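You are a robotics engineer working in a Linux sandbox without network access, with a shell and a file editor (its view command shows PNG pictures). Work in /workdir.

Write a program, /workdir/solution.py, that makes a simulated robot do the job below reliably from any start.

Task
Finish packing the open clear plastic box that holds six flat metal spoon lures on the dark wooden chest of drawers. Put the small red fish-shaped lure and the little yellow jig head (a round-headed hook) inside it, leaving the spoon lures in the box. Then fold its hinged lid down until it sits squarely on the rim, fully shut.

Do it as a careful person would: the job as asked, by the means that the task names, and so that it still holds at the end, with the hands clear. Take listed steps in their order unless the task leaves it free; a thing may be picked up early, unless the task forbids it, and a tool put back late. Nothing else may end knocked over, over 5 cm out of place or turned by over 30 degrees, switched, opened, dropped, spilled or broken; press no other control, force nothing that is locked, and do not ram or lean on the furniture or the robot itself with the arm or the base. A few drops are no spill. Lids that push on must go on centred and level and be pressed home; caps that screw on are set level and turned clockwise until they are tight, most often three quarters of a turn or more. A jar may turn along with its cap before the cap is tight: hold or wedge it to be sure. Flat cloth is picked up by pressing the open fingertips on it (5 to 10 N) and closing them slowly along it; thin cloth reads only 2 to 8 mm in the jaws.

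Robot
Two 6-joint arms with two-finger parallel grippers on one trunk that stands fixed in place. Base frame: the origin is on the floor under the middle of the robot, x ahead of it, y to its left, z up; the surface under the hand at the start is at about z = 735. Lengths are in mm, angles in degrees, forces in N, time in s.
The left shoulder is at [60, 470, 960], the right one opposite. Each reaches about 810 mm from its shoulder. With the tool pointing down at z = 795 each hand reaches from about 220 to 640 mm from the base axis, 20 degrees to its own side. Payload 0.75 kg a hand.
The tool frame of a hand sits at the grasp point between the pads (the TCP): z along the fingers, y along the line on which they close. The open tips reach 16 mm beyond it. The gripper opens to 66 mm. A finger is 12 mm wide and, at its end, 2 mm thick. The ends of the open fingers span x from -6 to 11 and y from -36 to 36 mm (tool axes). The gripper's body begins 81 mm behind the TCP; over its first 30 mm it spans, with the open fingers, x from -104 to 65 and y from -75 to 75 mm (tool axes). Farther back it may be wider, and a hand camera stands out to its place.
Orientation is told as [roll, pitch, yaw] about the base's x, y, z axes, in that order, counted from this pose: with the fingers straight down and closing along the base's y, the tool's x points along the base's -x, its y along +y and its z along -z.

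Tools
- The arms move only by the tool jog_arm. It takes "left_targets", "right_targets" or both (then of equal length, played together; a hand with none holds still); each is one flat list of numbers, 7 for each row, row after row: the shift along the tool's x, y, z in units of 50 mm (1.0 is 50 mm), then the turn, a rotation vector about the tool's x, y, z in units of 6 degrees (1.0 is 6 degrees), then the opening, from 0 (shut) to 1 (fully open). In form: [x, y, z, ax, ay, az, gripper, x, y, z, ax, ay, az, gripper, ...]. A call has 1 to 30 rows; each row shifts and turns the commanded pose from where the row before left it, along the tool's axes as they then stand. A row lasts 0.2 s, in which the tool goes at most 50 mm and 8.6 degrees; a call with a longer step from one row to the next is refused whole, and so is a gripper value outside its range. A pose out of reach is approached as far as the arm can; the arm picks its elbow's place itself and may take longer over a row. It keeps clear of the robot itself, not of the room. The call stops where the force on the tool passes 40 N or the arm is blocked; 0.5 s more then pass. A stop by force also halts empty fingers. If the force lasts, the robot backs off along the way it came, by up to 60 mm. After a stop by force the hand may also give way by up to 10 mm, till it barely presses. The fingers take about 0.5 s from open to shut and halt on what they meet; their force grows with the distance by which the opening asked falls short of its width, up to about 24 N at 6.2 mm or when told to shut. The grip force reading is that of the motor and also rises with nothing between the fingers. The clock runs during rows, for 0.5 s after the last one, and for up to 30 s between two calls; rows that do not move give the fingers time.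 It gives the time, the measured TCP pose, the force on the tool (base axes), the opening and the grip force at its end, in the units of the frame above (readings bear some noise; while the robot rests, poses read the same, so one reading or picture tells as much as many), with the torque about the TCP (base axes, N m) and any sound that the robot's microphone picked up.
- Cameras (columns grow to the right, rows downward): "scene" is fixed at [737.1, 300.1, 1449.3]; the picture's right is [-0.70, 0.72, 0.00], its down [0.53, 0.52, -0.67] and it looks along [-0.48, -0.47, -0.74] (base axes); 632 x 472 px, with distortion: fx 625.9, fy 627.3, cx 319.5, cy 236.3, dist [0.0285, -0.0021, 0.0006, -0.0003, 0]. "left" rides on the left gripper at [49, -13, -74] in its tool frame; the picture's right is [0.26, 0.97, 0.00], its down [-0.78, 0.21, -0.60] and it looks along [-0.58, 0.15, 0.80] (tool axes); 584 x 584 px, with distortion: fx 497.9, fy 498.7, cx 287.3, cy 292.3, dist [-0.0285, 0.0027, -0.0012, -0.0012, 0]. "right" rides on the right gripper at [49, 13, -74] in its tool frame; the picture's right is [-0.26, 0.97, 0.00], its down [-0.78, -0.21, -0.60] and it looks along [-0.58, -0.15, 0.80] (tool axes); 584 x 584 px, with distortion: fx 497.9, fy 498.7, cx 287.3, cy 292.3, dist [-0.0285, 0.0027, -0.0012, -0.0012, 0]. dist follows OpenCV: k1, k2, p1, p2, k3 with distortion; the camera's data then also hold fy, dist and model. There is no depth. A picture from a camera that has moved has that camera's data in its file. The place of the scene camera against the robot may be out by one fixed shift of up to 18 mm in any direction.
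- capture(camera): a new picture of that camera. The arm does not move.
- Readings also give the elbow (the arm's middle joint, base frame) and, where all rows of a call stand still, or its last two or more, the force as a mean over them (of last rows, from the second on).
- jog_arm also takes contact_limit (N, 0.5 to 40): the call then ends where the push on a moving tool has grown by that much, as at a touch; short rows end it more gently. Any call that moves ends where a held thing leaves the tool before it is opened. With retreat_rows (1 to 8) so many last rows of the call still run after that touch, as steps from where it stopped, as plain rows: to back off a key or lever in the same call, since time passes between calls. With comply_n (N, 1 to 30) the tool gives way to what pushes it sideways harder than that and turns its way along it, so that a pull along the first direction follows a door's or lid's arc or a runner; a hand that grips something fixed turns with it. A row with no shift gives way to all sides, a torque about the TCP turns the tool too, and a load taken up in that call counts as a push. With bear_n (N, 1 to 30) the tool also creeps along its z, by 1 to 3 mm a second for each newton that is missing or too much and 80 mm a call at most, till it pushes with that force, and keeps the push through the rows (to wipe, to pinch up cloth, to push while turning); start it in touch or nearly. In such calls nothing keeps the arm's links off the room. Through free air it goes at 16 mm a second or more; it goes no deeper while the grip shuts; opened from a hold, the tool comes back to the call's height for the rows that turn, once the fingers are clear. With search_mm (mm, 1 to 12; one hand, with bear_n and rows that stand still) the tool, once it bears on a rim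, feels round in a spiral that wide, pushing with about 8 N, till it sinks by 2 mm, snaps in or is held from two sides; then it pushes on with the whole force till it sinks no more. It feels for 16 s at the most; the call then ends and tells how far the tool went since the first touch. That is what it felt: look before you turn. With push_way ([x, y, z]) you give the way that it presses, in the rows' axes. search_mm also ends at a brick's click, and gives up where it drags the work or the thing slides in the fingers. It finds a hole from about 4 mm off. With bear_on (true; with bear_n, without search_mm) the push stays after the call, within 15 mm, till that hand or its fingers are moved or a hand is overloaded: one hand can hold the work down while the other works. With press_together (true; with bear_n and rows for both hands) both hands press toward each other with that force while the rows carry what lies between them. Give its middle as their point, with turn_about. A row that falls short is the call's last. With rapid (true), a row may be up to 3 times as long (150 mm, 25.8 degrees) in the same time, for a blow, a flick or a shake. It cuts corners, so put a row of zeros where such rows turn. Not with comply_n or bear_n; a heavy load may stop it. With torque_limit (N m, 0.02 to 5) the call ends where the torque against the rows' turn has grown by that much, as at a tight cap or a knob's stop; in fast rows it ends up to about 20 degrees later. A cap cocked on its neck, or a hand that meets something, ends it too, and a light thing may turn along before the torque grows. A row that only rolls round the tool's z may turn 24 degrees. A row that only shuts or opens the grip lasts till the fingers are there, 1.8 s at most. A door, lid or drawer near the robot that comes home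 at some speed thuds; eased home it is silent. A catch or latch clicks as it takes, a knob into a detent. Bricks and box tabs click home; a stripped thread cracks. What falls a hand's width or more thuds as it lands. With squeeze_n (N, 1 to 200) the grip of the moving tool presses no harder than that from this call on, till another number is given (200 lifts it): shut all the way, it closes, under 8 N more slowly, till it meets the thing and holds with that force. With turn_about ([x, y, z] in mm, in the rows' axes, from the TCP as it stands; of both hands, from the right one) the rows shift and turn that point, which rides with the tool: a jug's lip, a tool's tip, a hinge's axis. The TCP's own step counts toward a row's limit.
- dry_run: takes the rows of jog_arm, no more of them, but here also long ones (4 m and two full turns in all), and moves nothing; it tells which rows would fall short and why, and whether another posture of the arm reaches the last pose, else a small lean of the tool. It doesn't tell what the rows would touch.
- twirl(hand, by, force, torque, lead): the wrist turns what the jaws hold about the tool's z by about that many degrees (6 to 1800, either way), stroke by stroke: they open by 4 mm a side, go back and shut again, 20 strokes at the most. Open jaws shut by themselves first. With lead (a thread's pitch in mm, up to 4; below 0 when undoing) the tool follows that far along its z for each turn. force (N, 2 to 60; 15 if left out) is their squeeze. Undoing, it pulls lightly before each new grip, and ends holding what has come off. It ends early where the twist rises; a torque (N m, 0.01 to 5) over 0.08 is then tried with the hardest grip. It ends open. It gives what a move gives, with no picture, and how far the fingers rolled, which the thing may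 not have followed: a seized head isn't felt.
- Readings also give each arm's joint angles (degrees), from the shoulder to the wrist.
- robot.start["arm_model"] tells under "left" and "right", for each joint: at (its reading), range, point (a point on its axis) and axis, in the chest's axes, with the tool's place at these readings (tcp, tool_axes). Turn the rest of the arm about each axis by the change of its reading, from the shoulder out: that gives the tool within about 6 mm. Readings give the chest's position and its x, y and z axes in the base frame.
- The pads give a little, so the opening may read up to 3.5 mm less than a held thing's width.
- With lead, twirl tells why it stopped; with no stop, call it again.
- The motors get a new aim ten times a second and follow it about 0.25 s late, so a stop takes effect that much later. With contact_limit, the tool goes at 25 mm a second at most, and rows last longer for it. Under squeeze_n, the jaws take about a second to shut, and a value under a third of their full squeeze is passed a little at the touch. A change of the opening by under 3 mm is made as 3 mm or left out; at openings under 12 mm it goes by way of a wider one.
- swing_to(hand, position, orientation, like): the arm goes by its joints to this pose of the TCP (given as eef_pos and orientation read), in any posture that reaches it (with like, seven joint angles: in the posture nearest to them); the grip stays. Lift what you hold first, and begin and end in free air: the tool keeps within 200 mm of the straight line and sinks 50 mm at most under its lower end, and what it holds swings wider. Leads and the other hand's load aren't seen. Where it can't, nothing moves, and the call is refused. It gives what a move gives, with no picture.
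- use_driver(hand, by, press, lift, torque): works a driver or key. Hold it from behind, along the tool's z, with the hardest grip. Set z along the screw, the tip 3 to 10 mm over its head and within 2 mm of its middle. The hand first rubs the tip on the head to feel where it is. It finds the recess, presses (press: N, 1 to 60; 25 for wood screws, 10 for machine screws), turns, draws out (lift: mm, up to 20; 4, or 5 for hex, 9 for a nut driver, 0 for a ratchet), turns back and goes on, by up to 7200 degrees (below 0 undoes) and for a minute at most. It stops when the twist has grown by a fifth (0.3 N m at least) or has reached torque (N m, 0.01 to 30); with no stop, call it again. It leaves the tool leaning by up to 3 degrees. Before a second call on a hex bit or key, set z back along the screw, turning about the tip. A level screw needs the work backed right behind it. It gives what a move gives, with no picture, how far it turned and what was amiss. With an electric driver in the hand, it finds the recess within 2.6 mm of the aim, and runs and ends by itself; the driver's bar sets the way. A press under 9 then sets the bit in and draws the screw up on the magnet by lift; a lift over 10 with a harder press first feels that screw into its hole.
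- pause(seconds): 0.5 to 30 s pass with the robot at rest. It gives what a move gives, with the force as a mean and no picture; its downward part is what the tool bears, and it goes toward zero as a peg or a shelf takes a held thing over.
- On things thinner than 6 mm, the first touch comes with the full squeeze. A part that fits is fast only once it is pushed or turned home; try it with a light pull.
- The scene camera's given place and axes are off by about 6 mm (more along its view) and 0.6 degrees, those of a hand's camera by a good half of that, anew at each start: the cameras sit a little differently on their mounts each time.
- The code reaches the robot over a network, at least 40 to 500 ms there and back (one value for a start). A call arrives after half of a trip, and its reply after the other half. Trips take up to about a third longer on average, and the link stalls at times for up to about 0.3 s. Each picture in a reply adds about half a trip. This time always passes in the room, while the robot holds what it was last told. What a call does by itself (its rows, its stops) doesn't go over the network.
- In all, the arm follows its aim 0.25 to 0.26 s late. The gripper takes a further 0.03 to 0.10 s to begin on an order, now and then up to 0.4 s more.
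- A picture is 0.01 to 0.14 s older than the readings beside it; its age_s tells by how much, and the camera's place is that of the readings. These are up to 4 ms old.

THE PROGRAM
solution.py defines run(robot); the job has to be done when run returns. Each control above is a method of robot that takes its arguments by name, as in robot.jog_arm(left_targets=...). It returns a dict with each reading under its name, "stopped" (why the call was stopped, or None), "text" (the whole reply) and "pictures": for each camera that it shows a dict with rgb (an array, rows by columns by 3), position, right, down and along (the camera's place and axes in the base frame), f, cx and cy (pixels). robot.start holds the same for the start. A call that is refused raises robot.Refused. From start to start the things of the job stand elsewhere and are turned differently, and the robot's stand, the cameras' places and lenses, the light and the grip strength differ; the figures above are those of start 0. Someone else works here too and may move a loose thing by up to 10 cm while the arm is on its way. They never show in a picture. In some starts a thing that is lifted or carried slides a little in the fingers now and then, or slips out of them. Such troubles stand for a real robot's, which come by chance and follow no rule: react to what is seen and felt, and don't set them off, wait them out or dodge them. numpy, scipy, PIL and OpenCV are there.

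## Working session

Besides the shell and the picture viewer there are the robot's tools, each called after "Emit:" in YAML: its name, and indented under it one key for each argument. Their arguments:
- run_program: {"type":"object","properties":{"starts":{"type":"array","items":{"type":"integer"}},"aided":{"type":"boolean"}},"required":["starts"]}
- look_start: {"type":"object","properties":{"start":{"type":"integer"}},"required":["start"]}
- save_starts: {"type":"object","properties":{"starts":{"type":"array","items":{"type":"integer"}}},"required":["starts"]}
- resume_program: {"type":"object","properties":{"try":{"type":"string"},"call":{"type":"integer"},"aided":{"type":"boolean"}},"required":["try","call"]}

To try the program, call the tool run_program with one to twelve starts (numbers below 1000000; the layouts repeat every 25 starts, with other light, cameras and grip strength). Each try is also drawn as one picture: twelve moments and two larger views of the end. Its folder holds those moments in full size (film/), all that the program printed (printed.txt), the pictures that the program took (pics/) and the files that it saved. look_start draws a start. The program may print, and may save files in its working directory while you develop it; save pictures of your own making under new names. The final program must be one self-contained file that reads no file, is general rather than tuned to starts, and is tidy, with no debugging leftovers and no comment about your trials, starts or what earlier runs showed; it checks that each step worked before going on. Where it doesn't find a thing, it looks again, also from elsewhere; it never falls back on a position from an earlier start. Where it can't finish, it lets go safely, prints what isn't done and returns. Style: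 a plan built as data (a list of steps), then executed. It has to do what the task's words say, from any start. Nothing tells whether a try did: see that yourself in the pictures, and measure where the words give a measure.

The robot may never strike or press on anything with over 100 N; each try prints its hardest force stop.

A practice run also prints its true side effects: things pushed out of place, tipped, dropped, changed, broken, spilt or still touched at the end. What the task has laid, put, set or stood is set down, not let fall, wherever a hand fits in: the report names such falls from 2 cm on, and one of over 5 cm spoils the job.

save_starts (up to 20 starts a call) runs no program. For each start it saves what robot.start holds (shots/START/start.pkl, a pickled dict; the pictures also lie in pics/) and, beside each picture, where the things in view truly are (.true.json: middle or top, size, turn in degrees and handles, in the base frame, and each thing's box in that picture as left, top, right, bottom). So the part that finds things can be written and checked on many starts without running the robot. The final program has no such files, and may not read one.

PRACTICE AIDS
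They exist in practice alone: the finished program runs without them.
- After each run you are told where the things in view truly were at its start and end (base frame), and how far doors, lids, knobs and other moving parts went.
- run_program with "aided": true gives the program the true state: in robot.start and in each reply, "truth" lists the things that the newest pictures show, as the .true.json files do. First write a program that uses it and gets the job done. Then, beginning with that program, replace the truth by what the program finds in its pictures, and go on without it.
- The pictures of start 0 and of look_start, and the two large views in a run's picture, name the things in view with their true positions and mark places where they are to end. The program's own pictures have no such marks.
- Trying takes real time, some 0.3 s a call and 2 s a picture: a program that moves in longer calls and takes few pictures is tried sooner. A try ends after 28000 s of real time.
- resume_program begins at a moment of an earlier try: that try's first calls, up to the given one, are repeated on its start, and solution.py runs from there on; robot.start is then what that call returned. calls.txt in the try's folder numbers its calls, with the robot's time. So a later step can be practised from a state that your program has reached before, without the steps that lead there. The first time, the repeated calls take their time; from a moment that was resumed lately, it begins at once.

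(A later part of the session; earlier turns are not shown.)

```bash
cd /workdir; cat build.sh; wc -l src/[a-i]_*.py; cat src/a_base.py src/b_arm.py
```

```text
#!/bin/sh
cd /workdir; cat src/[a-w]_*.py > solution.py
[ "$1" = final ] || cat dev/spy.py >> solution.py
python -c "import ast;ast.parse(open('solution.py').read())"; wc -l solution.py
   43 src/a_base.py
  160 src/b_arm.py
  126 src/c_view.py
   67 src/d_hand.py
  110 src/e_box.py
  110 src/f_lure.py
   70 src/g_room.py
  159 src/h_plan.py
  341 src/i_job.py
 1186 total
import copy
import functools
import itertools

import cv2
import numpy as np
from scipy.optimize import least_squares
from scipy.spatial.transform import Rotation

DOWN = np.diag([-1.0, 1.0, -1.0])
UP = np.array([0.0, 0.0, 1.0])
FULL_WIDTH = 66.0
TABLE = 735.0


def rot(vector):
    """Rotation matrix of a rotation vector in degrees."""
    return Rotation.from_rotvec(np.radians(vector)).as_matrix()


def rotvec(matrix):
    return np.degrees(Rotation.from_matrix(matrix).as_rotvec())


def unit(vector):
    return np.asarray(vector, float) / np.linalg.norm(vector)


def heading(degrees):
    return np.array([np.cos(np.radians(degrees)), np.sin(np.radians(degrees)), 0.0])


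def azimuth(vector):
    return float(np.degrees(np.arctan2(vector[1], vector[0])))


def wrap(degrees):
    return (degrees + 180.0) % 360.0 - 180.0


def tool_axes(yaw, pitch=0.0, roll=0.0):
    """Tool axes: fingers down, tipped ahead by pitch and to the left by roll, then turned by yaw."""
    return rot([0, 0, yaw]) @ rot([roll, 0, 0]) @ rot([0, -pitch, 0]) @ DOWN

WRIST_LENGTH, WRIST_REACH = 200.0, 598.0
FRICTION = np.array([0.17, 1.2, 0.4, 0.12, 0.28, 0.2])  # degrees by which a moving joint trails its command


class Chain:
    """Forward and inverse kinematics of one arm, from the robot's own description."""

    def __init__(self, start, hand):
        model = start["arm_model"][hand]
        chest = np.array(start["chest position"])
        self.joints = [i for i, axis in enumerate(model["axis"]) if np.linalg.norm(axis) > 0.5]
        self.zero = np.array(model["at"])[self.joints]
        self.limits = np.array(model["range"])[self.joints]
        self.points = np.array(model["point"])[self.joints] + chest
        self.axes = np.array([unit(model["axis"][i]) for i in self.joints])
        self.cross = np.array([np.cross(np.eye(3), axis) for axis in self.axes])
        self.tcp = np.array(model["tcp"]) + chest
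        self.tool = Rotation.from_matrix(np.array(model["tool_axes"]).T).as_matrix()

    def forward(self, angles):
        """Tool place, tool axes and the Jacobian (mm and degrees per degree)."""
        turn, shift, axes, points = np.eye(3), np.zeros(3), [], []
        for axis, k, point, a in zip(self.axes, self.cross, self.points, np.radians(angles - self.zero)):
            axes.append(turn @ axis)
            points.append(turn @ point + shift)
            step = np.eye(3) + np.sin(a) * k + (1 - np.cos(a)) * k @ k
            shift = shift + turn @ (point - step @ point)
            turn = turn @ step
        place, axes = turn @ self.tcp + shift, np.array(axes)
        jacobian = np.vstack([np.radians(np.cross(axes, place - np.array(points))).T, axes.T])
        return place, turn @ self.tool, jacobian

    def inverse(self, place, axes):
        """Joint angles for the pose in the arm's usual posture, well inside their ranges; None if there are none."""
        if np.linalg.norm(place - WRIST_LENGTH * axes[:, 2] - self.points[1]) > WRIST_REACH:
            return None
        angles = self.zero.copy()
        for _ in range(40):
            at, now, jacobian = self.forward(angles)
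            miss = np.r_[place - at, rotvec(axes @ now.T)]
            if np.abs(miss).max() < 0.01:
                angles = wrap(angles)
                inside = np.all(np.abs(angles - self.limits.mean(1)) < np.ptp(self.limits, axis=1) / 2 - 6)
                return angles if inside and angles[4] * np.sign(self.zero[4]) > 18 else None
            step = np.linalg.solve(jacobian.T @ jacobian + 1e-3 * np.eye(6), jacobian.T @ miss)
            if np.linalg.norm(miss[3:]) > 60 and abs(miss[3:] @ now[:, 2]) > 30:
                angles[5] += miss[3:] @ jacobian[3:, 5]
            else:
                angles += step * min(1.0, 25.0 / np.abs(step).max())
        return None


class Trouble(Exception):
    """A step did not go as planned."""


class Arm:
    """One arm, moved by joint angles. Its poses are the readings as corrected by what its camera has shown."""

    def __init__(self, robot, hand):
        self.robot, self.hand, self.side = robot, hand, 1 if hand == "left" else -1
        self.chain = Chain(robot.start, hand)
        self.shoulder = self.chain.points[1]
        self.heard = []
        self.read(robot.start)
        self.command, self.opening, self.in_step = self.angles, FULL_WIDTH, False
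        self.learned = {1: np.zeros(6), -1: np.zeros(6)}
        self.twist, self.rise = np.eye(3), 0.0
        self.load = np.zeros((0, 3))
        camera = View(robot.start["pictures"][hand])
        axes = Rotation.from_euler("xyz", robot.start[hand + "_orientation"], degrees=True).as_matrix() @ DOWN
        self.mount = (camera.place - robot.start[hand + "_eef_pos"]) @ axes, axes.T @ camera.axes

    def read(self, reply):
        self.readings = reply[self.hand + "_joint angles"]
        self.angles = np.array(self.readings)[self.chain.joints]
        self.width, self.force = reply[self.hand + "_width"], np.array(reply[self.hand + "_force"])
        if reply.get("heard"):
            self.heard.append(str(reply["heard"]))

    def pose(self, angles=None):
        place, axes, _ = self.chain.forward(self.angles if angles is None else angles)
        return place + self.rise * UP, self.twist @ axes

    def solve(self, place, axes):
        return self.chain.inverse(place - self.rise * UP, self.twist.T @ axes)

    def look(self):
        view = View(self.robot.capture(camera=self.hand)["pictures"][self.hand])
        mask_fingers(view, self.mount, self.width)
        place, axes = self.pose()
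        return view.moved(place + axes @ self.mount[0], axes @ self.mount[1])

    def sag(self, angles):
        """How far the joints hang below their commands; at the shoulder that grows with the reach."""
        place, axes, _ = self.chain.forward(angles)
        reach = np.linalg.norm((place - WRIST_LENGTH * axes[:, 2] - self.shoulder)[:2])
        return np.array([0, min(1.5, (reach - 130) / 235), 0.3, 0, 0, 0])

    def lead(self, angles, ways):
        """How far the commands must run ahead of joints that move the given ways."""
        return ways * FRICTION - self.sag(angles) + np.where(ways > 0, self.learned[1], self.learned[-1])

    def play(self, commands):
        """Sends one row for each set of joint commands, and more where a row would be too long."""
        rows, (place, axes, _) = [], self.chain.forward(self.command)
        for command in commands:
            goal, goal_axes, _ = self.chain.forward(command)
            shift, turn = goal - place, rotvec(axes.T @ goal_axes)
            count = int(max(np.linalg.norm(shift) / 48, np.linalg.norm(turn) / 8.4)) + 1
            for _ in range(count):
                rows.append(np.r_[shift @ axes / count / 50, turn / count / 6, self.opening / FULL_WIDTH])
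                axes = axes @ rot(turn / count)
            place, self.command = goal, command
        for first in range(0, len(rows), 30):
            reply = self.robot.jog_arm(**{self.hand + "_targets": np.ravel(rows[first:first + 30]).tolist()})
            self.read(reply)
            if reply["stopped"]:
                self.command, self.in_step = self.angles - self.sag(self.angles), False
                raise Trouble(f"the {self.hand} arm stopped: {reply['stopped']}")

    def travel(self, goals, stride=30.0, learn=True):
        """Goes through joint goals, a stride (mm) to a row and slower at the end."""
        commands, here, lead, ways = [], self.angles, self.command - self.angles, np.zeros(6)
        for number, goal in enumerate(goals, 1):
            moving = np.abs(goal - here) > 0.5 * FRICTION.clip(0.2, 0.3)
            goal, ways = np.where(moving, goal, here), np.where(moving, np.sign(goal - here), ways)
            (a, a_axes), (b, b_axes) = self.pose(here), self.pose(goal)
            count = int(max(np.linalg.norm(b - a), 4 * np.linalg.norm(rotvec(a_axes.T @ b_axes))) / stride) + 1
            shares = np.arange(1, count + 1) / count
            if number == len(goals) and np.linalg.norm(b - a) > 8:
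                shares = np.r_[shares[:-1], 1 - 0.35 / count, 1 - 0.1 / count, 1]
            for angles in here + np.outer(shares, goal - here):
                lead = np.where(moving, self.lead(angles, ways), lead)
                commands.append(angles + lead)
            here = goal
        self.play(commands + commands[-1:])
        for way in (1, -1) if learn and self.in_step else ():
            self.learned[way] = np.clip(self.learned[way] + 0.5 * (ways == way) * (here - self.angles), -1.0, 1.0)

    def settle(self, goal, tolerance, stride=20.0, tries=4):
        """Goes to a joint goal and corrects until the tool is within the tolerance (mm)."""
        for _ in range(tries):
            if np.linalg.norm(self.pose()[0] - self.pose(goal)[0]) < tolerance and np.abs(goal - self.angles).max() < 1.5:
                break
            self.travel([goal], stride)

    def set_jaws(self, opening):
        self.opening = opening
        self.play([self.command] * 4)

    def take_over(self):
        """Gives the arm a known command, which it lacks at the start and after a stop. Needs free air."""
        self.command = self.angles - self.sag(self.angles)
        place, axes, _ = self.chain.forward(self.command)
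        orientation = Rotation.from_matrix(axes @ DOWN).as_euler("xyz", degrees=True)
        self.read(self.robot.swing_to(hand=self.hand, position=place.tolist(), orientation=orientation.tolist(),
                                      like=list(self.readings)))
        self.in_step = True
```

```bash
cd /workdir; cat src/i_job.py; cat dev/spy.py; cat dev/lib.py
```

```text
class Job:
    """What is known of the scene, and the actions that the plan is made of."""

    def __init__(self, robot):
        self.robot = robot
        self.arms = {hand: Arm(robot, hand) for hand in ("left", "right")}
        self.box, self.last_seen, self.grips, self.released = None, {}, {}, set()

    # Moving about

    def move(self, arm, goal, stride=35.0):
        """Takes an arm to joint angles by a clear way, with the other arm out of it."""
        if goal is None:
            raise Trouble(f"the {arm.hand} hand cannot reach where it has to go")
        for other in self.arms.values():
            if other is not arm and other.pose()[0][1] * other.side < 300:
                self.park(other)
        arm.travel(plan_route(arm, self.box, goal) if self.box else [goal], stride)

    def park(self, arm):
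        goal = arm.solve(np.array([300, 350 * arm.side, TABLE + 290]), tool_axes(0))
        arm.travel(plan_route(arm, self.box, goal) if self.box else [goal], 40)

    def withdraw(self, arm, level=CARRY_LEVEL):
        """Lifts a hand straight up until its lowest point is at the level."""
        place, axes = arm.pose()
        height = TABLE + level - lowest_point(axes, np.vstack([fingers(arm.width), arm.load]))
        goal = raised(arm, place, axes, height)
        if goal is not None and height > place[2] + 3:
            arm.travel([goal], 20)
        if not arm.in_step:
            arm.take_over()

    def nearer_arms(self, place):
        """The arms in the order in which they suit a place: the one on its side of the box first."""
        return sorted(self.arms.values(), key=lambda arm: -arm.side * (place[1] - self.box.origin[1]))

    def scene(self):
        return View(self.robot.capture(camera="scene")["pictures"]["scene"])

    # Looking

    def calibrate(self, hand):
        """Finds where the camera sits on the hand, from its own fingers against the wall."""
        arm = self.arms[hand]
        arm.take_over()
        for yaw, pitch in ((0, 50), (25 * arm.side, 40), (0, 25)):
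            arm.travel([arm.solve(np.array([300, 210 * arm.side, TABLE + 315]), tool_axes(yaw, pitch))], 40)
            shots = []
            for opening in (FULL_WIDTH / 2, FULL_WIDTH):
                arm.set_jaws(opening)
                shots.append((arm.look(), opening))
            mount = fit_mount(shots, *arm.mount)
            if mount:
                arm.mount = mount
                return self.park(arm)
        raise Trouble("the fingers do not show plainly")

    def view_box(self, arm):
        """Looks into the open box; gives the view and the fit of the box in it."""
        for turn, distance in ((-20, 340), (0, 380), (-40, 320)):
            goal = plan_view(arm, self.box, self.box.world([15, 0, 25]), distance, self.box.yaw + turn * arm.side)
            self.move(arm, goal)
            view = arm.look()
            guess = find_spoons(view)
            fit = guess and fit_box(view, guess, np.arange(40, 113, 2.0), (80, 10, 4, 20))
            if fit:
                return view, fit
            if guess:
                self.box.origin = guess["origin"]
        raise Trouble("the open box does not show")

    def follow_box(self, view, fit):
        """Takes over the box's place from a fit."""
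        self.box.yaw = wrap(rotvec(view.axes @ fit["camera"].axes.T)[2])
        self.box.origin = np.r_[(view.place - self.box.axes @ fit["camera"].place)[:2], TABLE]
        self.box.angle = fit["angle"]

    def find_box(self):
        """Finds the box, and learns from it how far each hand's true pose is from its readings."""
        def glances():
            yield from (View(self.robot.start["pictures"][camera]) for camera in ("right", "left") if self.box is None)
            for x, y in ((450, -80), (450, 80), (450, -240), (450, 240), (350, -80), (350, 80)):
                arm = self.arms["left" if y > 0 else "right"]
                self.move(arm, plan_view(arm, None, np.array([x, y, TABLE]), 400, 0))
                yield arm.look()

        overview = find_spoons(self.scene()) or find_spoons(View(self.robot.start["pictures"]["scene"]))
        guess = overview or next(filter(None, map(find_spoons, glances())), None)
        if guess is None:
            raise Trouble("no box with spoon lures shows")
        self.box = Box(guess["origin"], guess["yaw"], 100.0)
        fits, yaws = {}, [overview["yaw"]] * 8 if overview else []
        for arm in (self.arms["right"], self.arms["left"]):
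            fits[arm] = view, fit = self.view_box(arm)
            self.follow_box(view, fit)
            yaws.append(self.box.yaw)
        self.box.yaw = azimuth(sum(map(heading, yaws)))
        for arm, (view, fit) in fits.items():
            twist = self.box.axes @ fit["camera"].axes @ view.axes.T
            lever = view.axes @ arm.mount[1].T @ arm.mount[0]
            camera = view.place - lever + twist @ lever
            arm.twist, arm.rise = twist @ arm.twist, arm.rise + TABLE + fit["camera"].place[2] - camera[2]
            self.box.origin = np.r_[(camera - self.box.axes @ fit["camera"].place)[:2], TABLE]

    def sights(self, view, lure, doubt=4.0):
        """What the view shows of the lure round the box."""
        return [sight for sight in find_lure(view, lure, TABLE + lure.radius + 2, doubt)
                if sight["miss"] < 1.2 and np.linalg.norm(sight["place"] - self.box.origin) < 400]

    def in_box(self, sight):
        return np.all(np.abs(self.box.local(sight["place"])[:2]) < BOX_HALF - BOX_WALL)

    def search(self, lure):
        """Finds the lure with a hand's camera; gives the arm, the view and the sighting."""
        def spots():
            if lure in self.last_seen:
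                yield self.last_seen.pop(lure), 250
            yield from ((sight["place"], 250) for sight in self.sights(self.scene(), lure, 8.0)[:2])
            for x, y in ((-10, 170), (-70, -200), (-60, 0), (70, 170), (-60, -290), (20, -170), (-70, 200)):
                yield self.box.world([x, y, 0]), 330

        for spot, distance in spots():
            arm = self.nearer_arms(spot)[0]
            for _ in range(3):
                self.move(arm, plan_view(arm, self.box, spot, distance, self.box.yaw - 15 * arm.side))
                view = arm.look()
                sights = self.sights(view, lure)
                if not sights:
                    break
                sight = sights[0]
                near = distance < 300 and np.linalg.norm(sight["place"] - spot) < 60
                if near and sight["whole"] and sight["plain"] > 0.45 or self.in_box(sight):
                    return arm, view, sight
                if near and sight["whole"] and distance < 240:
                    return arm, view, sight
                spot, distance = sight["place"], 210 if near else 250
        raise Trouble(f"the {lure.name} does not show")

    # Packing

    def holder(self, lure):
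        """The arm that has the lure in its jaws, if any."""
        for arm in self.arms.values():
            if arm in self.grips and self.grips[arm][0] is lure:
                if arm.opening == 0 and 2 * lure.radius - 6.5 < arm.width < 2 * lure.radius + 4:
                    return arm
                del self.grips[arm]
                arm.load = np.zeros((0, 3))
                self.last_seen[lure] = np.r_[arm.pose()[0][:2], TABLE]
                arm.set_jaws(lure.opening)
        return None

    def track(self, arm, lure, sight):
        """Looks at the lure again from close by."""
        found = [s for s in find_lure(arm.look(), lure, sight["place"][2], 2.5) if s["miss"] < 1.6]
        if not found:
            raise Trouble(f"the {lure.name} is out of sight")
        fresh = min(found, key=lambda s: np.linalg.norm(s["place"] - sight["place"]))
        self.last_seen[lure] = fresh["place"]
        if fresh["plain"] < 0.5:
            fresh["yaw"] = sight["yaw"]
        if np.linalg.norm(fresh["place"] - sight["place"]) > 18 or abs(wrap(fresh["yaw"] - sight["yaw"])) > 14:
            raise Trouble(f"the {lure.name} is not where it was")
        return fresh

    def pick(self, lure):
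        if self.holder(lure):
            return
        arm, view, sight = self.search(lure)
        self.last_seen[lure] = sight["place"]
        if self.in_box(sight):
            return
        self.released.discard(lure)
        axes = plan_grip(arm, self.box, lure, sight, find_clutter(view, sight["place"]))
        if axes is None:
            raise Trouble(f"no clear grip on the {lure.name}")

        def goal(gap):
            angles = arm.solve(grip_place(lure, sight, axes)[0] - gap * axes[:, 2], axes)
            if angles is None:
                raise Trouble(f"the {lure.name} is out of reach")
            return angles

        arm.opening = lure.opening
        self.move(arm, goal(HOVER))
        sight = self.track(arm, lure, sight)
        arm.settle(goal(32), 3.0)
        sight = self.track(arm, lure, sight)
        for _ in range(6):
            arm.settle(goal(9), 1.5, 10)
            arm.travel([goal(0)], 6, learn=False)
            sight = self.track(arm, lure, sight)
            place, now = arm.pose()
            off = (sight["place"] - place) @ now - PAD
            if abs(off[0]) < 0.5 * lure.radius and abs(off[1]) < 5 and off[2] < 0.3 * lure.radius + 2:
                break
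        else:
            raise Trouble(f"the fingers do not come to the {lure.name}")
        turn = now.T @ rot([0, 0, sight["yaw"]])
        centre = (off + PAD) * [1, 0, 1]
        self.grips[arm], arm.load = (lure, centre, turn), centre + lure.hull @ turn.T
        arm.set_jaws(0.0)
        if self.holder(lure):
            arm.travel([goal(25)], 8, learn=False)
            self.withdraw(arm)
        if not self.holder(lure):
            raise Trouble(f"the {lure.name} is not in the jaws")

    def put(self, lure):
        arm = self.holder(lure)
        if arm is None:
            return
        box = self.box
        for _ in range(3):
            plan = plan_release(arm, box, *self.grips[arm])[1]
            if plan is None:
                raise Trouble(f"no room for the {lure.name} within reach")
            place, axes = plan
            self.move(arm, arm.solve(box.world(place + (CARRY_LEVEL - RELEASE_LEVEL) * UP), box.axes @ axes), 25)
            seen = find_spoons(arm.look())
            if seen is None:
                break
            before = box.world(place)
            box.origin, box.yaw = seen["origin"], seen["yaw"]
            if np.linalg.norm(box.world(place) - before) < 12:
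                break
        for lift, tolerance in ((CARRY_LEVEL - RELEASE_LEVEL - 8, 3.0), (10, 2.5), (0, 2.5)):
            goal = arm.solve(box.world(place + lift * UP), box.axes @ axes)
            if goal is None or not self.holder(lure):
                raise Trouble(f"the {lure.name} did not get into the box")
            arm.settle(goal, tolerance, 12, tries=3)
        if arm.pose()[0][2] > TABLE + place[2] + 8 or not self.holder(lure):
            raise Trouble(f"the {lure.name} did not get down to the box's floor")
        arm.set_jaws(lure.release)
        del self.grips[arm]
        arm.load = np.zeros((0, 3))
        self.released.add(lure)
        self.last_seen[lure] = box.world(place * [1, 1, 0])
        self.withdraw(arm)

    def check_packed(self, lure):
        """Sees the lure lie in the box, with the hand that works there next."""
        arm = self.arms["right" if self.box.origin[1] < 0 else "left"]
        for other in self.arms.values():
            other.opening = FULL_WIDTH
        view, fit = self.view_box(arm)
        self.follow_box(view, fit)
        sights = [s for s in find_lure(view, lure, TABLE + 6 + lure.radius, 4.0) if s["miss"] < 1.6 and self.in_box(s)]
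        sight = sights[0] if sights else self.search(lure)[2]
        self.last_seen[lure] = sight["place"]
        if not self.in_box(sight):
            raise Trouble(f"the {lure.name} lies outside the box")
        self.box.packed[lure] = self.box.local(sight["place"]), sight["yaw"] - self.box.yaw

    # Shutting

    def fold_lid(self):
        """Reaches over the lid with shut fingers and draws it down along its arc."""
        box, arm = self.box, self.arms["right" if self.box.origin[1] < 0 else "left"]
        if box.angle < 20:
            return
        side = 40.0 * arm.side
        behind = on_lid([LID_SPAN[1] - 12, side, 28], box.angle)
        arm.opening = 0.0
        self.move(arm, plan_touch(arm, box, np.r_[behind[:2], HINGE[2] + TAB_END + 25]))
        arc = [on_lid([110 + angle / 12, side * min(1, angle / 60), 8 + angle / 25], angle)
               for angle in np.linspace(box.angle - 5, 8, 16)]
        arm.heard.clear()
        arm.travel([plan_touch(arm, box, point) for point in [behind] + arc], 9)
        box.angle = 3.0

    def press_lid(self):
        """Presses on the lid behind its tab, a little harder each time, until the catch clicks."""
        box, arm = self.box, self.arms["right" if self.box.origin[1] < 0 else "left"]
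        spot = on_lid([116, 0, 0], 0)
        arm.opening = 0.0
        arm.settle(plan_touch(arm, box, spot + 24 * UP), 2.5)
        goal = plan_touch(arm, box, spot + 10 * UP)
        arm.travel([goal], 8, learn=False)
        place, axes = arm.pose(arm.command)
        for depth in np.arange(4, 45, 3.0):
            if "click" in " ".join(arm.heard) or arm.force[2] > 32:
                break
            jacobian = arm.chain.forward(arm.command)[2]
            arm.play([arm.command + np.linalg.solve(jacobian, [0, 0, -3.0, 0, 0, 0])] * 2)
        arm.travel([plan_touch(arm, box, spot + 60 * UP)], 15, learn=False)
        if "click" not in " ".join(arm.heard):
            raise Trouble("the catch did not click")
        box.angle = 0.0

    def check_shut(self):
        box, arm = self.box, self.arms["right" if self.box.origin[1] < 0 else "left"]
        arm.opening = FULL_WIDTH
        self.move(arm, plan_view(arm, box, box.world([-10, 0, 50]), 260, box.yaw))
        arm.look()

    def clear_hands(self):
        for arm in self.arms.values():
            self.withdraw(arm)
            arm.opening = FULL_WIDTH
            self.park(arm)

    def recover(self):
        for arm in self.arms.values():
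            self.withdraw(arm)


# Each step: what it is for, how often it may be tried, and its actions; an action raises Trouble if its check fails.
PLAN = [
    ("measure the left hand's camera", 2, [(Job.calibrate, "left")]),
    ("measure the right hand's camera", 2, [(Job.calibrate, "right")]),
    ("find the box", 3, [(Job.find_box,)]),
    ("put the red lure into the box", 8, [(Job.pick, CRANKBAIT), (Job.put, CRANKBAIT), (Job.check_packed, CRANKBAIT)]),
    ("put the jig head into the box", 8, [(Job.pick, JIG), (Job.put, JIG), (Job.check_packed, JIG)]),
    ("shut the lid", 3, [(Job.fold_lid,), (Job.press_lid,), (Job.check_shut,)]),
    ("take the hands away", 2, [(Job.clear_hands,)]),
]


def attempt(job, aim, tries, actions):
    for _ in range(tries):
        try:
            for action, *arguments in actions:
                action(job, *arguments)
            return True
        except (Trouble, job.robot.Refused) as trouble:
            print(f"{aim}: {trouble}")
            job.recover()
    return False


def run(robot):
    job = Job(robot)
    for number, (aim, tries, actions) in enumerate(PLAN):
        if not attempt(job, aim, tries, actions):
            print("Not done:", "; ".join(step[0] for step in PLAN[number:]))
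            return
    print("Done: both lures are in the box and its lid is shut.")


import pickle, sys, time
class Spy:
    def __init__(s,robot): s._r=robot; s.log=[dict(kind='start',r=robot.start,tag='')]; s.start=robot.start; s.Refused=robot.Refused
    def __getattr__(s,n):
        def f(**k):
            r=getattr(s._r,n)(**k); fr=sys._getframe(1); names=[]; job=None; loc={}
            while fr:
                me=fr.f_locals.get('self')
                if isinstance(me,Job):
                    job=me; names.append(fr.f_code.co_name)
                    for key in ('lure','sight','off','plan'):
                        if key in fr.f_locals and key not in loc: loc[key]=fr.f_locals[key].name if key=='lure' else fr.f_locals[key]
                if isinstance(me,Arm) and fr.f_code.co_name=='travel': loc['want']=fr.f_locals.get('here'); loc['ways']=fr.f_locals.get('ways'); loc['learn']=fr.f_locals.get('learn')
                fr=fr.f_back
            r2={a:b for a,b in r.items() if a!='arm_model'}
            s.log.append(dict(kind=n,args=k,r=r2,tag=names[-1] if names else '',stack=names[::-1],loc=loc,cpu=time.process_time(),box=job and job.box and (job.box.origin.copy(),job.box.yaw,job.box.angle),
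                arms={h:dict(cmd=a.command.copy(),q=a.angles.copy(),width=a.width,mount=a.mount,twist=a.twist,rise=a.rise,learned=dict(a.learned)) for h,a in job.arms.items()} if job else {})); return r
        return f
_run=run
def run(robot):
    robot=Spy(robot)
    try: _run(robot)
    finally: pickle.dump(robot.log,open('log.pkl','wb'))
import pickle,json,sys,glob,os
for f in sorted(glob.glob('/workdir/src/[a-w]_*.py')): exec(compile(open(f).read(),f,'exec'))
np.set_printoptions(precision=2,suppress=True,linewidth=200)
def start(s): return pickle.load(open(f'/workdir/shots/{s}/start.pkl','rb'))
def truth(s):
    T={}
    for c in ('scene','left','right'):
        for t in json.load(open(f'/workdir/shots/{s}/pics/000_{c}.true.json'))['things']:
            if 'centre' in t: T[t['name']]=t
    return T
def bgr(v): return np.clip(v.rgb[:,:,::-1],0,255).astype(np.uint8).copy()
def sheet(ims,sz=290,out='/workdir/view/a.jpg',W=1750):
    ims=[cv2.resize(i,(sz,int(sz*i.shape[0]/i.shape[1])),interpolation=cv2.INTER_AREA if sz<i.shape[1] else cv2.INTER_CUBIC) for i in ims]
    h=max(i.shape[0] for i in ims); ims=[np.pad(i,((0,h-i.shape[0]),(0,0),(0,0))) for i in ims]
    n=min(len(ims),max(1,W//sz))
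    while len(ims)%n: ims.append(np.zeros_like(ims[0]))
    cv2.imwrite(out,np.vstack([np.hstack(ims[i:i+n]) for i in range(0,len(ims),n)]),[1,90])
def dots(im,uv,col=(0,255,0),r=1):
    for p in np.reshape(uv,(-1,2)):
        if np.abs(p).max()<5000: cv2.circle(im,(int(round(p[0]*16)),int(round(p[1]*16))),int(r*16),col,-1,cv2.LINE_AA,4)
def label(im,t,y=22): cv2.putText(im,str(t),(5,y),0,0.8,(0,255,255),2)
def shots(run): return [e for e in pickle.load(open(f'/workdir/runs/{run}/log.pkl','rb')) if e['kind']=='shot']
def tr(e,name):
    L=e['truth']['things'] if isinstance(e['truth'],dict) else e['truth']
    L=[t for t in L if t['name']==name and 'centre' in t]
    return L[0] if L else None
RUNS=['005_start%d'%i for i in (1,2,6,8,10,17)]
def nominal_mount(st,h):
    v=View(st['pictures'][h]); R=Rotation.from_euler('xyz',st[h+'_orientation'],degrees=True).as_matrix()@DOWN
    return (v.place-st[h+'_eef_pos'])@R,R.T@v.axes
def mounts(run):
    log=pickle.load(open(f'/workdir/runs/{run}/log.pkl','rb')); st=log[0]['r']; M={}
    for h in('left','right'):
        S=[(View(e['pic']),e['open']*66) for e in log if e['kind']=='shot' and e['tag']=='fingers' and e['hand']==h and e['open'] in(1,.5)]
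        M[h]=fit_mount(S,*nominal_mount(st,h))
    return M
def hand_view(e,M):
    v=View(e['pic']); m=M[e['hand']]; mask_fingers(v,m,e['open']*66)
    return v.moved(e['p']+e['R']@m[0],e['R']@m[1])
def load(run): return pickle.load(open(f'/workdir/runs/{run}/log.pkl','rb'))
def thing(truth,name):
    if truth is None: return None
    L=truth['things'] if isinstance(truth,dict) else truth
    L=[t for t in L if t['name']==name and 'centre' in t]
    return L[0] if L else None
def views(log,tags=None,raw=False):
    C={h:Chain(log[0]['r'],h) for h in('left','right')}
    for i,e in enumerate(log):
        if e['kind']!='capture' or (tags and e['tag'] not in tags): continue
        h=e['args']['camera']; v=View(e['r']['pictures'][h])
        if h=='scene': yield i,e,h,v,None,None; continue
        a=e['arms'][h]; p,R,_=C[h].forward(a['q'])
        if not raw: p,R=p+a['rise']*UP,R@a['twist']
        mask_fingers(v,a['mount'],a['width'])
        yield i,e,h,v.moved(p+R@a['mount'][0],R@a['mount'][1]),p,R
```

```bash
cd /workdir; cat src/c_view.py src/d_hand.py src/e_box.py
```

```text
class View:
    """One undistorted picture with a pinhole camera; axes has the columns right, down, along."""

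    def __init__(self, picture):
        self.focal = np.array([picture["f"], picture.get("fy", picture["f"])], float)
        self.centre = np.array([picture["cx"], picture["cy"]], float)
        self.place = np.array(picture["position"], float)
        axes = np.array([picture["right"], picture["down"], picture["along"]], float).T
        self.axes = Rotation.from_matrix(axes).as_matrix()
        lens = np.array([[self.focal[0], 0, self.centre[0]], [0, self.focal[1], self.centre[1]], [0, 0, 1]])
        rgb = np.ascontiguousarray(picture["rgb"][:, :, :3]).astype(np.float32)
        self.size = np.array(rgb.shape[1::-1])
        maps = cv2.initUndistortRectifyMap(lens, np.array(picture.get("dist", np.zeros(5)), float), None, lens,
                                           tuple(int(n) for n in self.size), cv2.CV_32FC1)
        rgb = cv2.remap(rgb, *maps, cv2.INTER_LINEAR, borderMode=cv2.BORDER_REPLICATE)
        self.rgb = cv2.GaussianBlur(rgb, (0, 0), 0.8)
        self.free = np.ones(rgb.shape[:2], np.uint8)

    def moved(self, place, axes):
        """The same picture, taken to come from another pose."""
        other = copy.copy(self)
        other.place, other.axes = place, axes
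        return other

    def project(self, points):
        local = (np.asarray(points, float) - self.place) @ self.axes
        return local[..., :2] / np.maximum(local[..., 2:], 1.0) * self.focal + self.centre

    def ray(self, pixels):
        flat = (np.asarray(pixels, float) - self.centre) / self.focal
        return np.concatenate([flat, np.ones_like(flat[..., :1])], -1) @ self.axes.T

    def on_plane(self, pixels, height):
        ray = self.ray(pixels)
        return self.place + ray * (height - self.place[2]) / np.minimum(ray[..., 2:], -0.05)

    def sample(self, image, pixels):
        grid = np.asarray(pixels, np.float32).reshape(-1, pixels.shape[-2], 2)
        values = cv2.remap(image, grid, None, cv2.INTER_LINEAR, borderMode=cv2.BORDER_REPLICATE)
        return values.reshape(pixels.shape[:-1] + image.shape[2:])

    def shows(self, pixels, margin=3):
        """Which pixels lie inside the picture and are not covered by the hand's own fingers."""
        inside = np.all((pixels >= margin) & (pixels < self.size - margin), -1)
        x, y = np.moveaxis(np.clip(pixels, 0, self.size - 1).astype(int), -1, 0)
        return inside & (self.free[y, x] > 0)

    def redness(self):
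        r, g, _ = cv2.split(self.rgb)
        return (r - g) / (r + g + 20)

    def yellowness(self):
        r, g, b = cv2.split(self.rgb)
        return (np.minimum(r, g) - b) / (np.minimum(r, g) + b + 30)


def blobs(mask, least):
    """Pixel coordinates of each connected patch of the mask."""
    count, labels, stats, _ = cv2.connectedComponentsWithStats(mask.astype(np.uint8), connectivity=4)
    for label in range(1, count):
        x, y, w, h, area = stats[label]
        if area >= least:
            rows, columns = np.nonzero(labels[y:y + h, x:x + w] == label)
            yield np.c_[columns + x, rows + y].astype(float)


def footprint(points):
    """Middle, long axis, length and width of the ellipse that matches a level patch of points."""
    middle = points.mean(0)
    spread, axes = np.linalg.eigh(np.cov((points - middle)[:, :2].T))
    width, length = 4 * np.sqrt(np.maximum(spread, 0))
    return middle, np.r_[axes[:, 1], 0.0], length, width


def find_edges(view, image, pixels, normals, reach, falling=False):
    """Shift along each normal to the best edge within reach, and that edge's strength."""
    steps = np.arange(-reach - 1, reach + 1.01, 0.5)
    tangents = normals @ [[0, 1], [-1, 0]]
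    line = pixels[:, None] + normals[:, None] * steps[:, None]
    profile = sum(view.sample(image, line + side * tangents[:, None]) for side in (-2, 0, 2)) / 3
    slope = (profile[:, 2:] - profile[:, :-2]).reshape(len(pixels), len(steps) - 2, -1)
    slope = np.maximum(-slope[..., 0], 0) if falling else np.linalg.norm(slope, axis=-1)
    steps = steps[1:-1]
    peak = (slope[:, 1:-1] >= slope[:, :-2]) & (slope[:, 1:-1] > slope[:, 2:])
    best = 1 + np.argmax(peak * np.sqrt(slope[:, 1:-1]) * np.exp(-0.5 * (steps[1:-1] / reach) ** 2), 1)
    before, at, after = (slope[np.arange(len(pixels)), best + k] for k in (-1, 0, 1))
    fine = np.clip(0.25 * (after - before) / np.maximum(2 * at - before - after, 1e-6), -0.5, 0.5)
    return steps[best] + fine, at * peak.any(1)


def edge_samples(view, segments, spacing=10.0):
    """Points along 3-D segments, about a spacing of pixels apart, with their normals in the picture."""
    points, normals, owners = [], [], []
    for index, (a, b) in enumerate(segments):
        span = np.diff(view.project([a, b]), axis=0)[0]
        count = int(np.clip(np.linalg.norm(span) / spacing, 2, 40))
        points.append(a + (b - a) * ((np.arange(count) + 0.5) / count)[:, None])
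        normals.append(np.tile(np.array([span[1], -span[0]]) / max(np.linalg.norm(span), 1e-6), (count, 1)))
        owners += [index] * count
    return np.vstack(points), np.vstack(normals), np.array(owners)


def find_stripes(view, height):
    """The red stripes of the spoon lures: pixel, place at the given height, and whether the blade is gold."""
    red, yellow, found = view.redness(), view.yellowness(), []
    green = np.ascontiguousarray(view.rgb[:, :, 1])
    chroma = view.rgb[:, :, 0] - green
    for level in (90, 70, 55, 42, 30):
        for pixels in blobs((chroma > level) & (red > level / 330) & (view.free > 0), 8):
            if len(pixels) > 6000 or not view.shows(pixels, 2).all():
                continue
            middle, axis, length, width = footprint(view.on_plane(pixels, height))
            if not (14 < length < 32 and width < 9 and length > 2.2 * width):
                continue
            along = np.linspace(-5, 5, 5)[:, None] * axis
            across = np.cross(UP, axis) * 5
            core, left, right = (view.project(middle + along + k * across) for k in (0, 1, -1))
            flank = [view.sample(green, side).mean() for side in (left, right)]
            if min(flank) < 1.05 * view.sample(green, core).mean() or max(flank) < 1.25 * view.sample(green, core).mean():
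                continue
            if all(np.linalg.norm(middle - other["place"]) > 12 for other in found):
                gold = view.sample(yellow, np.vstack([left, right])).mean() > 0.16
                found.append(dict(pixel=view.project(middle), place=middle, axis=axis, gold=gold, length=length))
    return found


def finger_edges(width):
    """The fingers' outline as the hand's camera sees it (tool frame), and a point inside the finger for each edge."""
    edges, inner = [], []
    for side in (1, -1):
        front, back, outer, shank, heel = (np.array([x, side * (width / 2 + y), z]) for x, y, z in (
            (8.85, 0, 16), (-1.25, 0, 16), (8.85, 2.2, 16), (16.2, 17.6, -20), (-17.7, 4.6, -30)))
        for a, b, trim in ((outer, shank, 0.03), (front, back, 0.12), (back, heel, 0.03)):
            edges.append((a + (b - a) * trim, b - (b - a) * trim))
            inner.append([3, side * (width / 2 + 3), -5])
    return edges, np.array(inner)


def finger_points(width):
    """Corners of one finger's cross-sections from the tip to the rail (tool frame, the finger on the +y side)."""
    sections = ((16, -1.5, 9, 0, 2.5), (0, -7, 13.5, 1.5, 9.5), (-20, -14.5, 20, 3.5, 18),
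                (-45, -24, 32, 5, 29), (-62, -24, 32, 5, 36), (-81, -22, 28, 5, 40))
    return np.array([[[x, width / 2 + y, z] for x in (x0, x1) for y in (y0, y1)] for z, x0, x1, y0, y1 in sections])


def fit_mount(shots, place, axes):
    """Pose of a hand's camera in the tool frame, from the fingers' outline in (view, width) pairs; None if unclear."""
    def outline(view, width, shift):
        camera = view.moved(place + shift[:3], rot(shift[3:]) @ axes)
        edges, inner = finger_edges(width)
        points, normals, owners = edge_samples(camera, edges, 6.0)
        pixels = camera.project(points)
        normals *= np.sign(((camera.project(inner)[owners] - pixels) * normals).sum(1))[:, None]
        seen = np.all((pixels > 8) & (pixels < view.size - 8), 1)
        return points[seen], pixels[seen], normals[seen]

    greys = [np.log(view.rgb.mean(2) + 30) for view, _ in shots]
    sideways = np.arange(-9, 9.1, 0.75)
    grid = np.array(list(itertools.product(sideways, sideways, np.arange(-12, 12.1, 2)))) @ axes.T
    score = -np.linalg.norm(grid, axis=1) * 1e-3
    for (view, width), grey in zip(shots, greys):
        points, _, normals = outline(view, width, np.zeros(6))
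        pixels = view.moved(place, axes).project(points[::2] - grid[:, None])
        step = view.sample(grey, pixels - 3 * normals[::2]) - view.sample(grey, pixels + 3 * normals[::2])
        score += np.clip(step, -0.2, 0.6).mean(1)
    shift = np.r_[grid[np.argmax(score)], 0, 0, 0]
    for reach in (6, 3, 2):
        marks = []
        for (view, width), grey in zip(shots, greys):
            points, pixels, normals = outline(view, width, shift)
            offset, strength = find_edges(view, grey, pixels, normals, reach, falling=True)
            marks.append((view, points, pixels + normals * offset[:, None], normals, strength > 0.04))

        def misses(x):
            return np.concatenate([((view.moved(place + x[:3], rot(x[3:]) @ axes).project(points) - pixels) * normals)
                                   .sum(1)[good] for view, points, pixels, normals, good in marks])

        shift = least_squares(lambda x: np.r_[misses(x), x / [4, 4, 4, 0.15, 0.15, 0.15]], shift, loss="soft_l1").x
    share = np.sum(np.abs(misses(shift)) < 1.5) / sum(len(mark[1]) for mark in marks)
    return (place + shift[:3], rot(shift[3:]) @ axes) if share > 0.65 else None


def mask_fingers(view, mount, width):
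    """Marks the part of a hand camera's picture that its own fingers cover."""
    camera = view.moved(*mount)
    for side in (1, -1):
        sections = finger_points(width)[:4] * [1, side, 1]
        for pair in zip(sections, sections[1:]):
            hull = cv2.convexHull(np.clip(camera.project(np.vstack(pair)), -4000, 4000).astype(np.int32))
            cv2.fillConvexPoly(view.free, hull, 0)
    view.free = cv2.erode(view.free, np.ones((7, 7), np.uint8))


# The box's frame: origin under its middle on the chest's top, x toward the hinge, y along the hinge, z up.
BOX_HALF = np.array([63.0, 88.0])
BOX_HEIGHT, BOX_WALL = 50.0, 3.0
HINGE = np.array([65.0, 0.0, 52.0])
LID_SPAN, LID_HALF_THICKNESS, TAB_END, TAB_HALF = (4.3, 129.8), 1.0, 144.0, 19.0
SPOON_TOP = 9.5
STRIPES = np.array([[x, y, SPOON_TOP] for y in (-34.0, 46.0) for x in (-35.0, 0.0, 35.0)])


def lid_axes(angle):
    """Columns: out from the hinge along the lid, along the hinge, and out of the lid's top face."""
    c, s = np.cos(np.radians(angle)), np.sin(np.radians(angle))
    return np.array([[-c, 0, s], [0, 1, 0], [s, 0, c]])


def on_lid(points, angle):
    return HINGE + np.asarray(points, float) @ lid_axes(angle).T


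def lid_edges(eye, angle):
    """The lid's silhouette from the eye (box frame), as segments in the lid's frame."""
    eye, half, edges = (eye - HINGE) @ lid_axes(angle), LID_HALF_THICKNESS, []
    near = half * np.sign(eye[2])
    low, high = LID_SPAN
    for s, y0, y1, outward in ((low, -80, 80, -1), (high, -85, -TAB_HALF - 3, 1), (high, TAB_HALF + 3, 85, 1),
                               (TAB_END, 3 - TAB_HALF, TAB_HALF - 3, 1)):
        t = -near if (eye[0] - s) * outward > 0 else near
        edges.append((np.array([s, y0, t]), np.array([s, y1, t])))
    for y in (-BOX_HALF[1], BOX_HALF[1]):
        t = -near if (eye[1] - y) * y > 0 else near
        edges.append((np.array([low + 3, y, t]), np.array([high - 3, y, t])))
    return edges


def lid_outline(camera, angle, spacing=9.0):
    """Visible points of the lid's silhouette (lid frame) with their pixels and normals."""
    edges = [on_lid(edge, angle) for edge in lid_edges(camera.place, angle)]
    points, normals, _ = edge_samples(camera, edges, spacing)
    pixels = camera.project(points)
    seen = camera.shows(pixels, 5) & ((points - camera.place) @ camera.axes[:, 2] > 20)
    return ((points - HINGE) @ lid_axes(angle))[seen], pixels[seen], normals[seen]


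def find_spoons(view):
    """Place and heading of the box as its spoons give them, with the spoons (box frame) and their pixels; or None."""
    stripes = find_stripes(view, TABLE + SPOON_TOP)
    places = np.array([stripe["place"] for stripe in stripes]).reshape(-1, 3)
    gold, best = [stripe["gold"] for stripe in stripes], (2.5, None)
    for i, j in itertools.combinations(range(len(stripes)), 2):
        for a, b in itertools.permutations(range(len(STRIPES)), 2):
            seen, known = places[j] - places[i], STRIPES[b] - STRIPES[a]
            scale = np.linalg.norm(seen) / np.linalg.norm(known)
            if gold[i] != (a < 3) or gold[j] != (b < 3) or not 0.8 < scale < 1.25:
                continue
            turn = rot([0, 0, azimuth(seen) - azimuth(known)])
            apart = np.linalg.norm(places[:, None] - places[i] - scale * (STRIPES - STRIPES[a]) @ turn.T, axis=2)
            pairs = [(k, n) for k, n in enumerate(apart.argmin(1)) if apart[k, n] < 11 and gold[k] == (n < 3)
                     and abs(stripes[k]["axis"] @ turn[:, 1]) > 0.9]
            score = sum(1 - apart[k, n] / 40 for k, n in pairs)
            if score > best[0] and len({n < 3 for _, n in pairs}) == 2:
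                best = score, pairs
    if best[1] is None:
        return None
    seen, spoons = places[[k for k, _ in best[1]]], STRIPES[[n for _, n in best[1]]]
    yaw = np.angle(np.vdot((spoons - spoons.mean(0)) @ [1, 1j, 0], (seen - seen.mean(0)) @ [1, 1j, 0]), deg=True)
    origin = seen.mean(0) - rot([0, 0, yaw]) @ spoons.mean(0)
    return dict(origin=origin, yaw=yaw, spoons=spoons, pixels=view.project(seen))


def fit_box(view, guess, angles, doubt):
    """The camera's pose in the box's frame and the lid's angle, from the lid's outline and any spoons in the guess.

    doubt: how far the guess may be off, sideways and in height (mm), in tilt and in heading (degrees).
    """
    turn = rot([0, 0, guess["yaw"]])
    place, axes = (view.place - guess["origin"]) @ turn, turn.T @ view.axes
    pixel_mm = np.linalg.norm(place) / view.focal[0]

    def camera(x):
        return view.moved(place + x[:3], rot(x[3:6]) @ axes)

    def spoon_misses(x):
        return np.r_[(camera(x).project(guess["spoons"]) - guess["pixels"]).ravel() / (0.5 + 0.3 / pixel_mm),
                     x[:6] / np.array(doubt)[[0, 0, 1, 2, 2, 3]]]

    x = least_squares(spoon_misses, np.zeros(6), loss="soft_l1").x
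    image = np.sqrt(view.rgb)

    def support(angle):
        _, pixels, normals = lid_outline(camera(x), angle)
        return np.minimum(find_edges(view, image, pixels, normals, 4)[1], 0.8).sum() if len(pixels) else 0.0

    angle = max(angles, key=support)
    x = np.r_[x, angle]
    for reach in (10, 6, 3):
        points, pixels, normals = lid_outline(camera(x), x[6])
        if len(points) < 8:
            return None
        offset, strength = find_edges(view, image, pixels, normals, reach)
        targets, weight = pixels + normals * offset[:, None], np.minimum(strength / 0.5, 1) * (strength > 0.1)

        def edge_misses(x):
            return ((camera(x).project(on_lid(points, x[6])) - targets) * normals).sum(1)

        x = least_squares(lambda x: np.r_[spoon_misses(x), edge_misses(x) * weight / 1.5, (x[6] - angle) / 5], x,
                          loss="cauchy").x
    share = np.mean((np.abs(edge_misses(x)) < 1.5) & (weight > 0))
    return dict(camera=camera(x), angle=float(x[6]), share=share) if share > 0.6 else None
```

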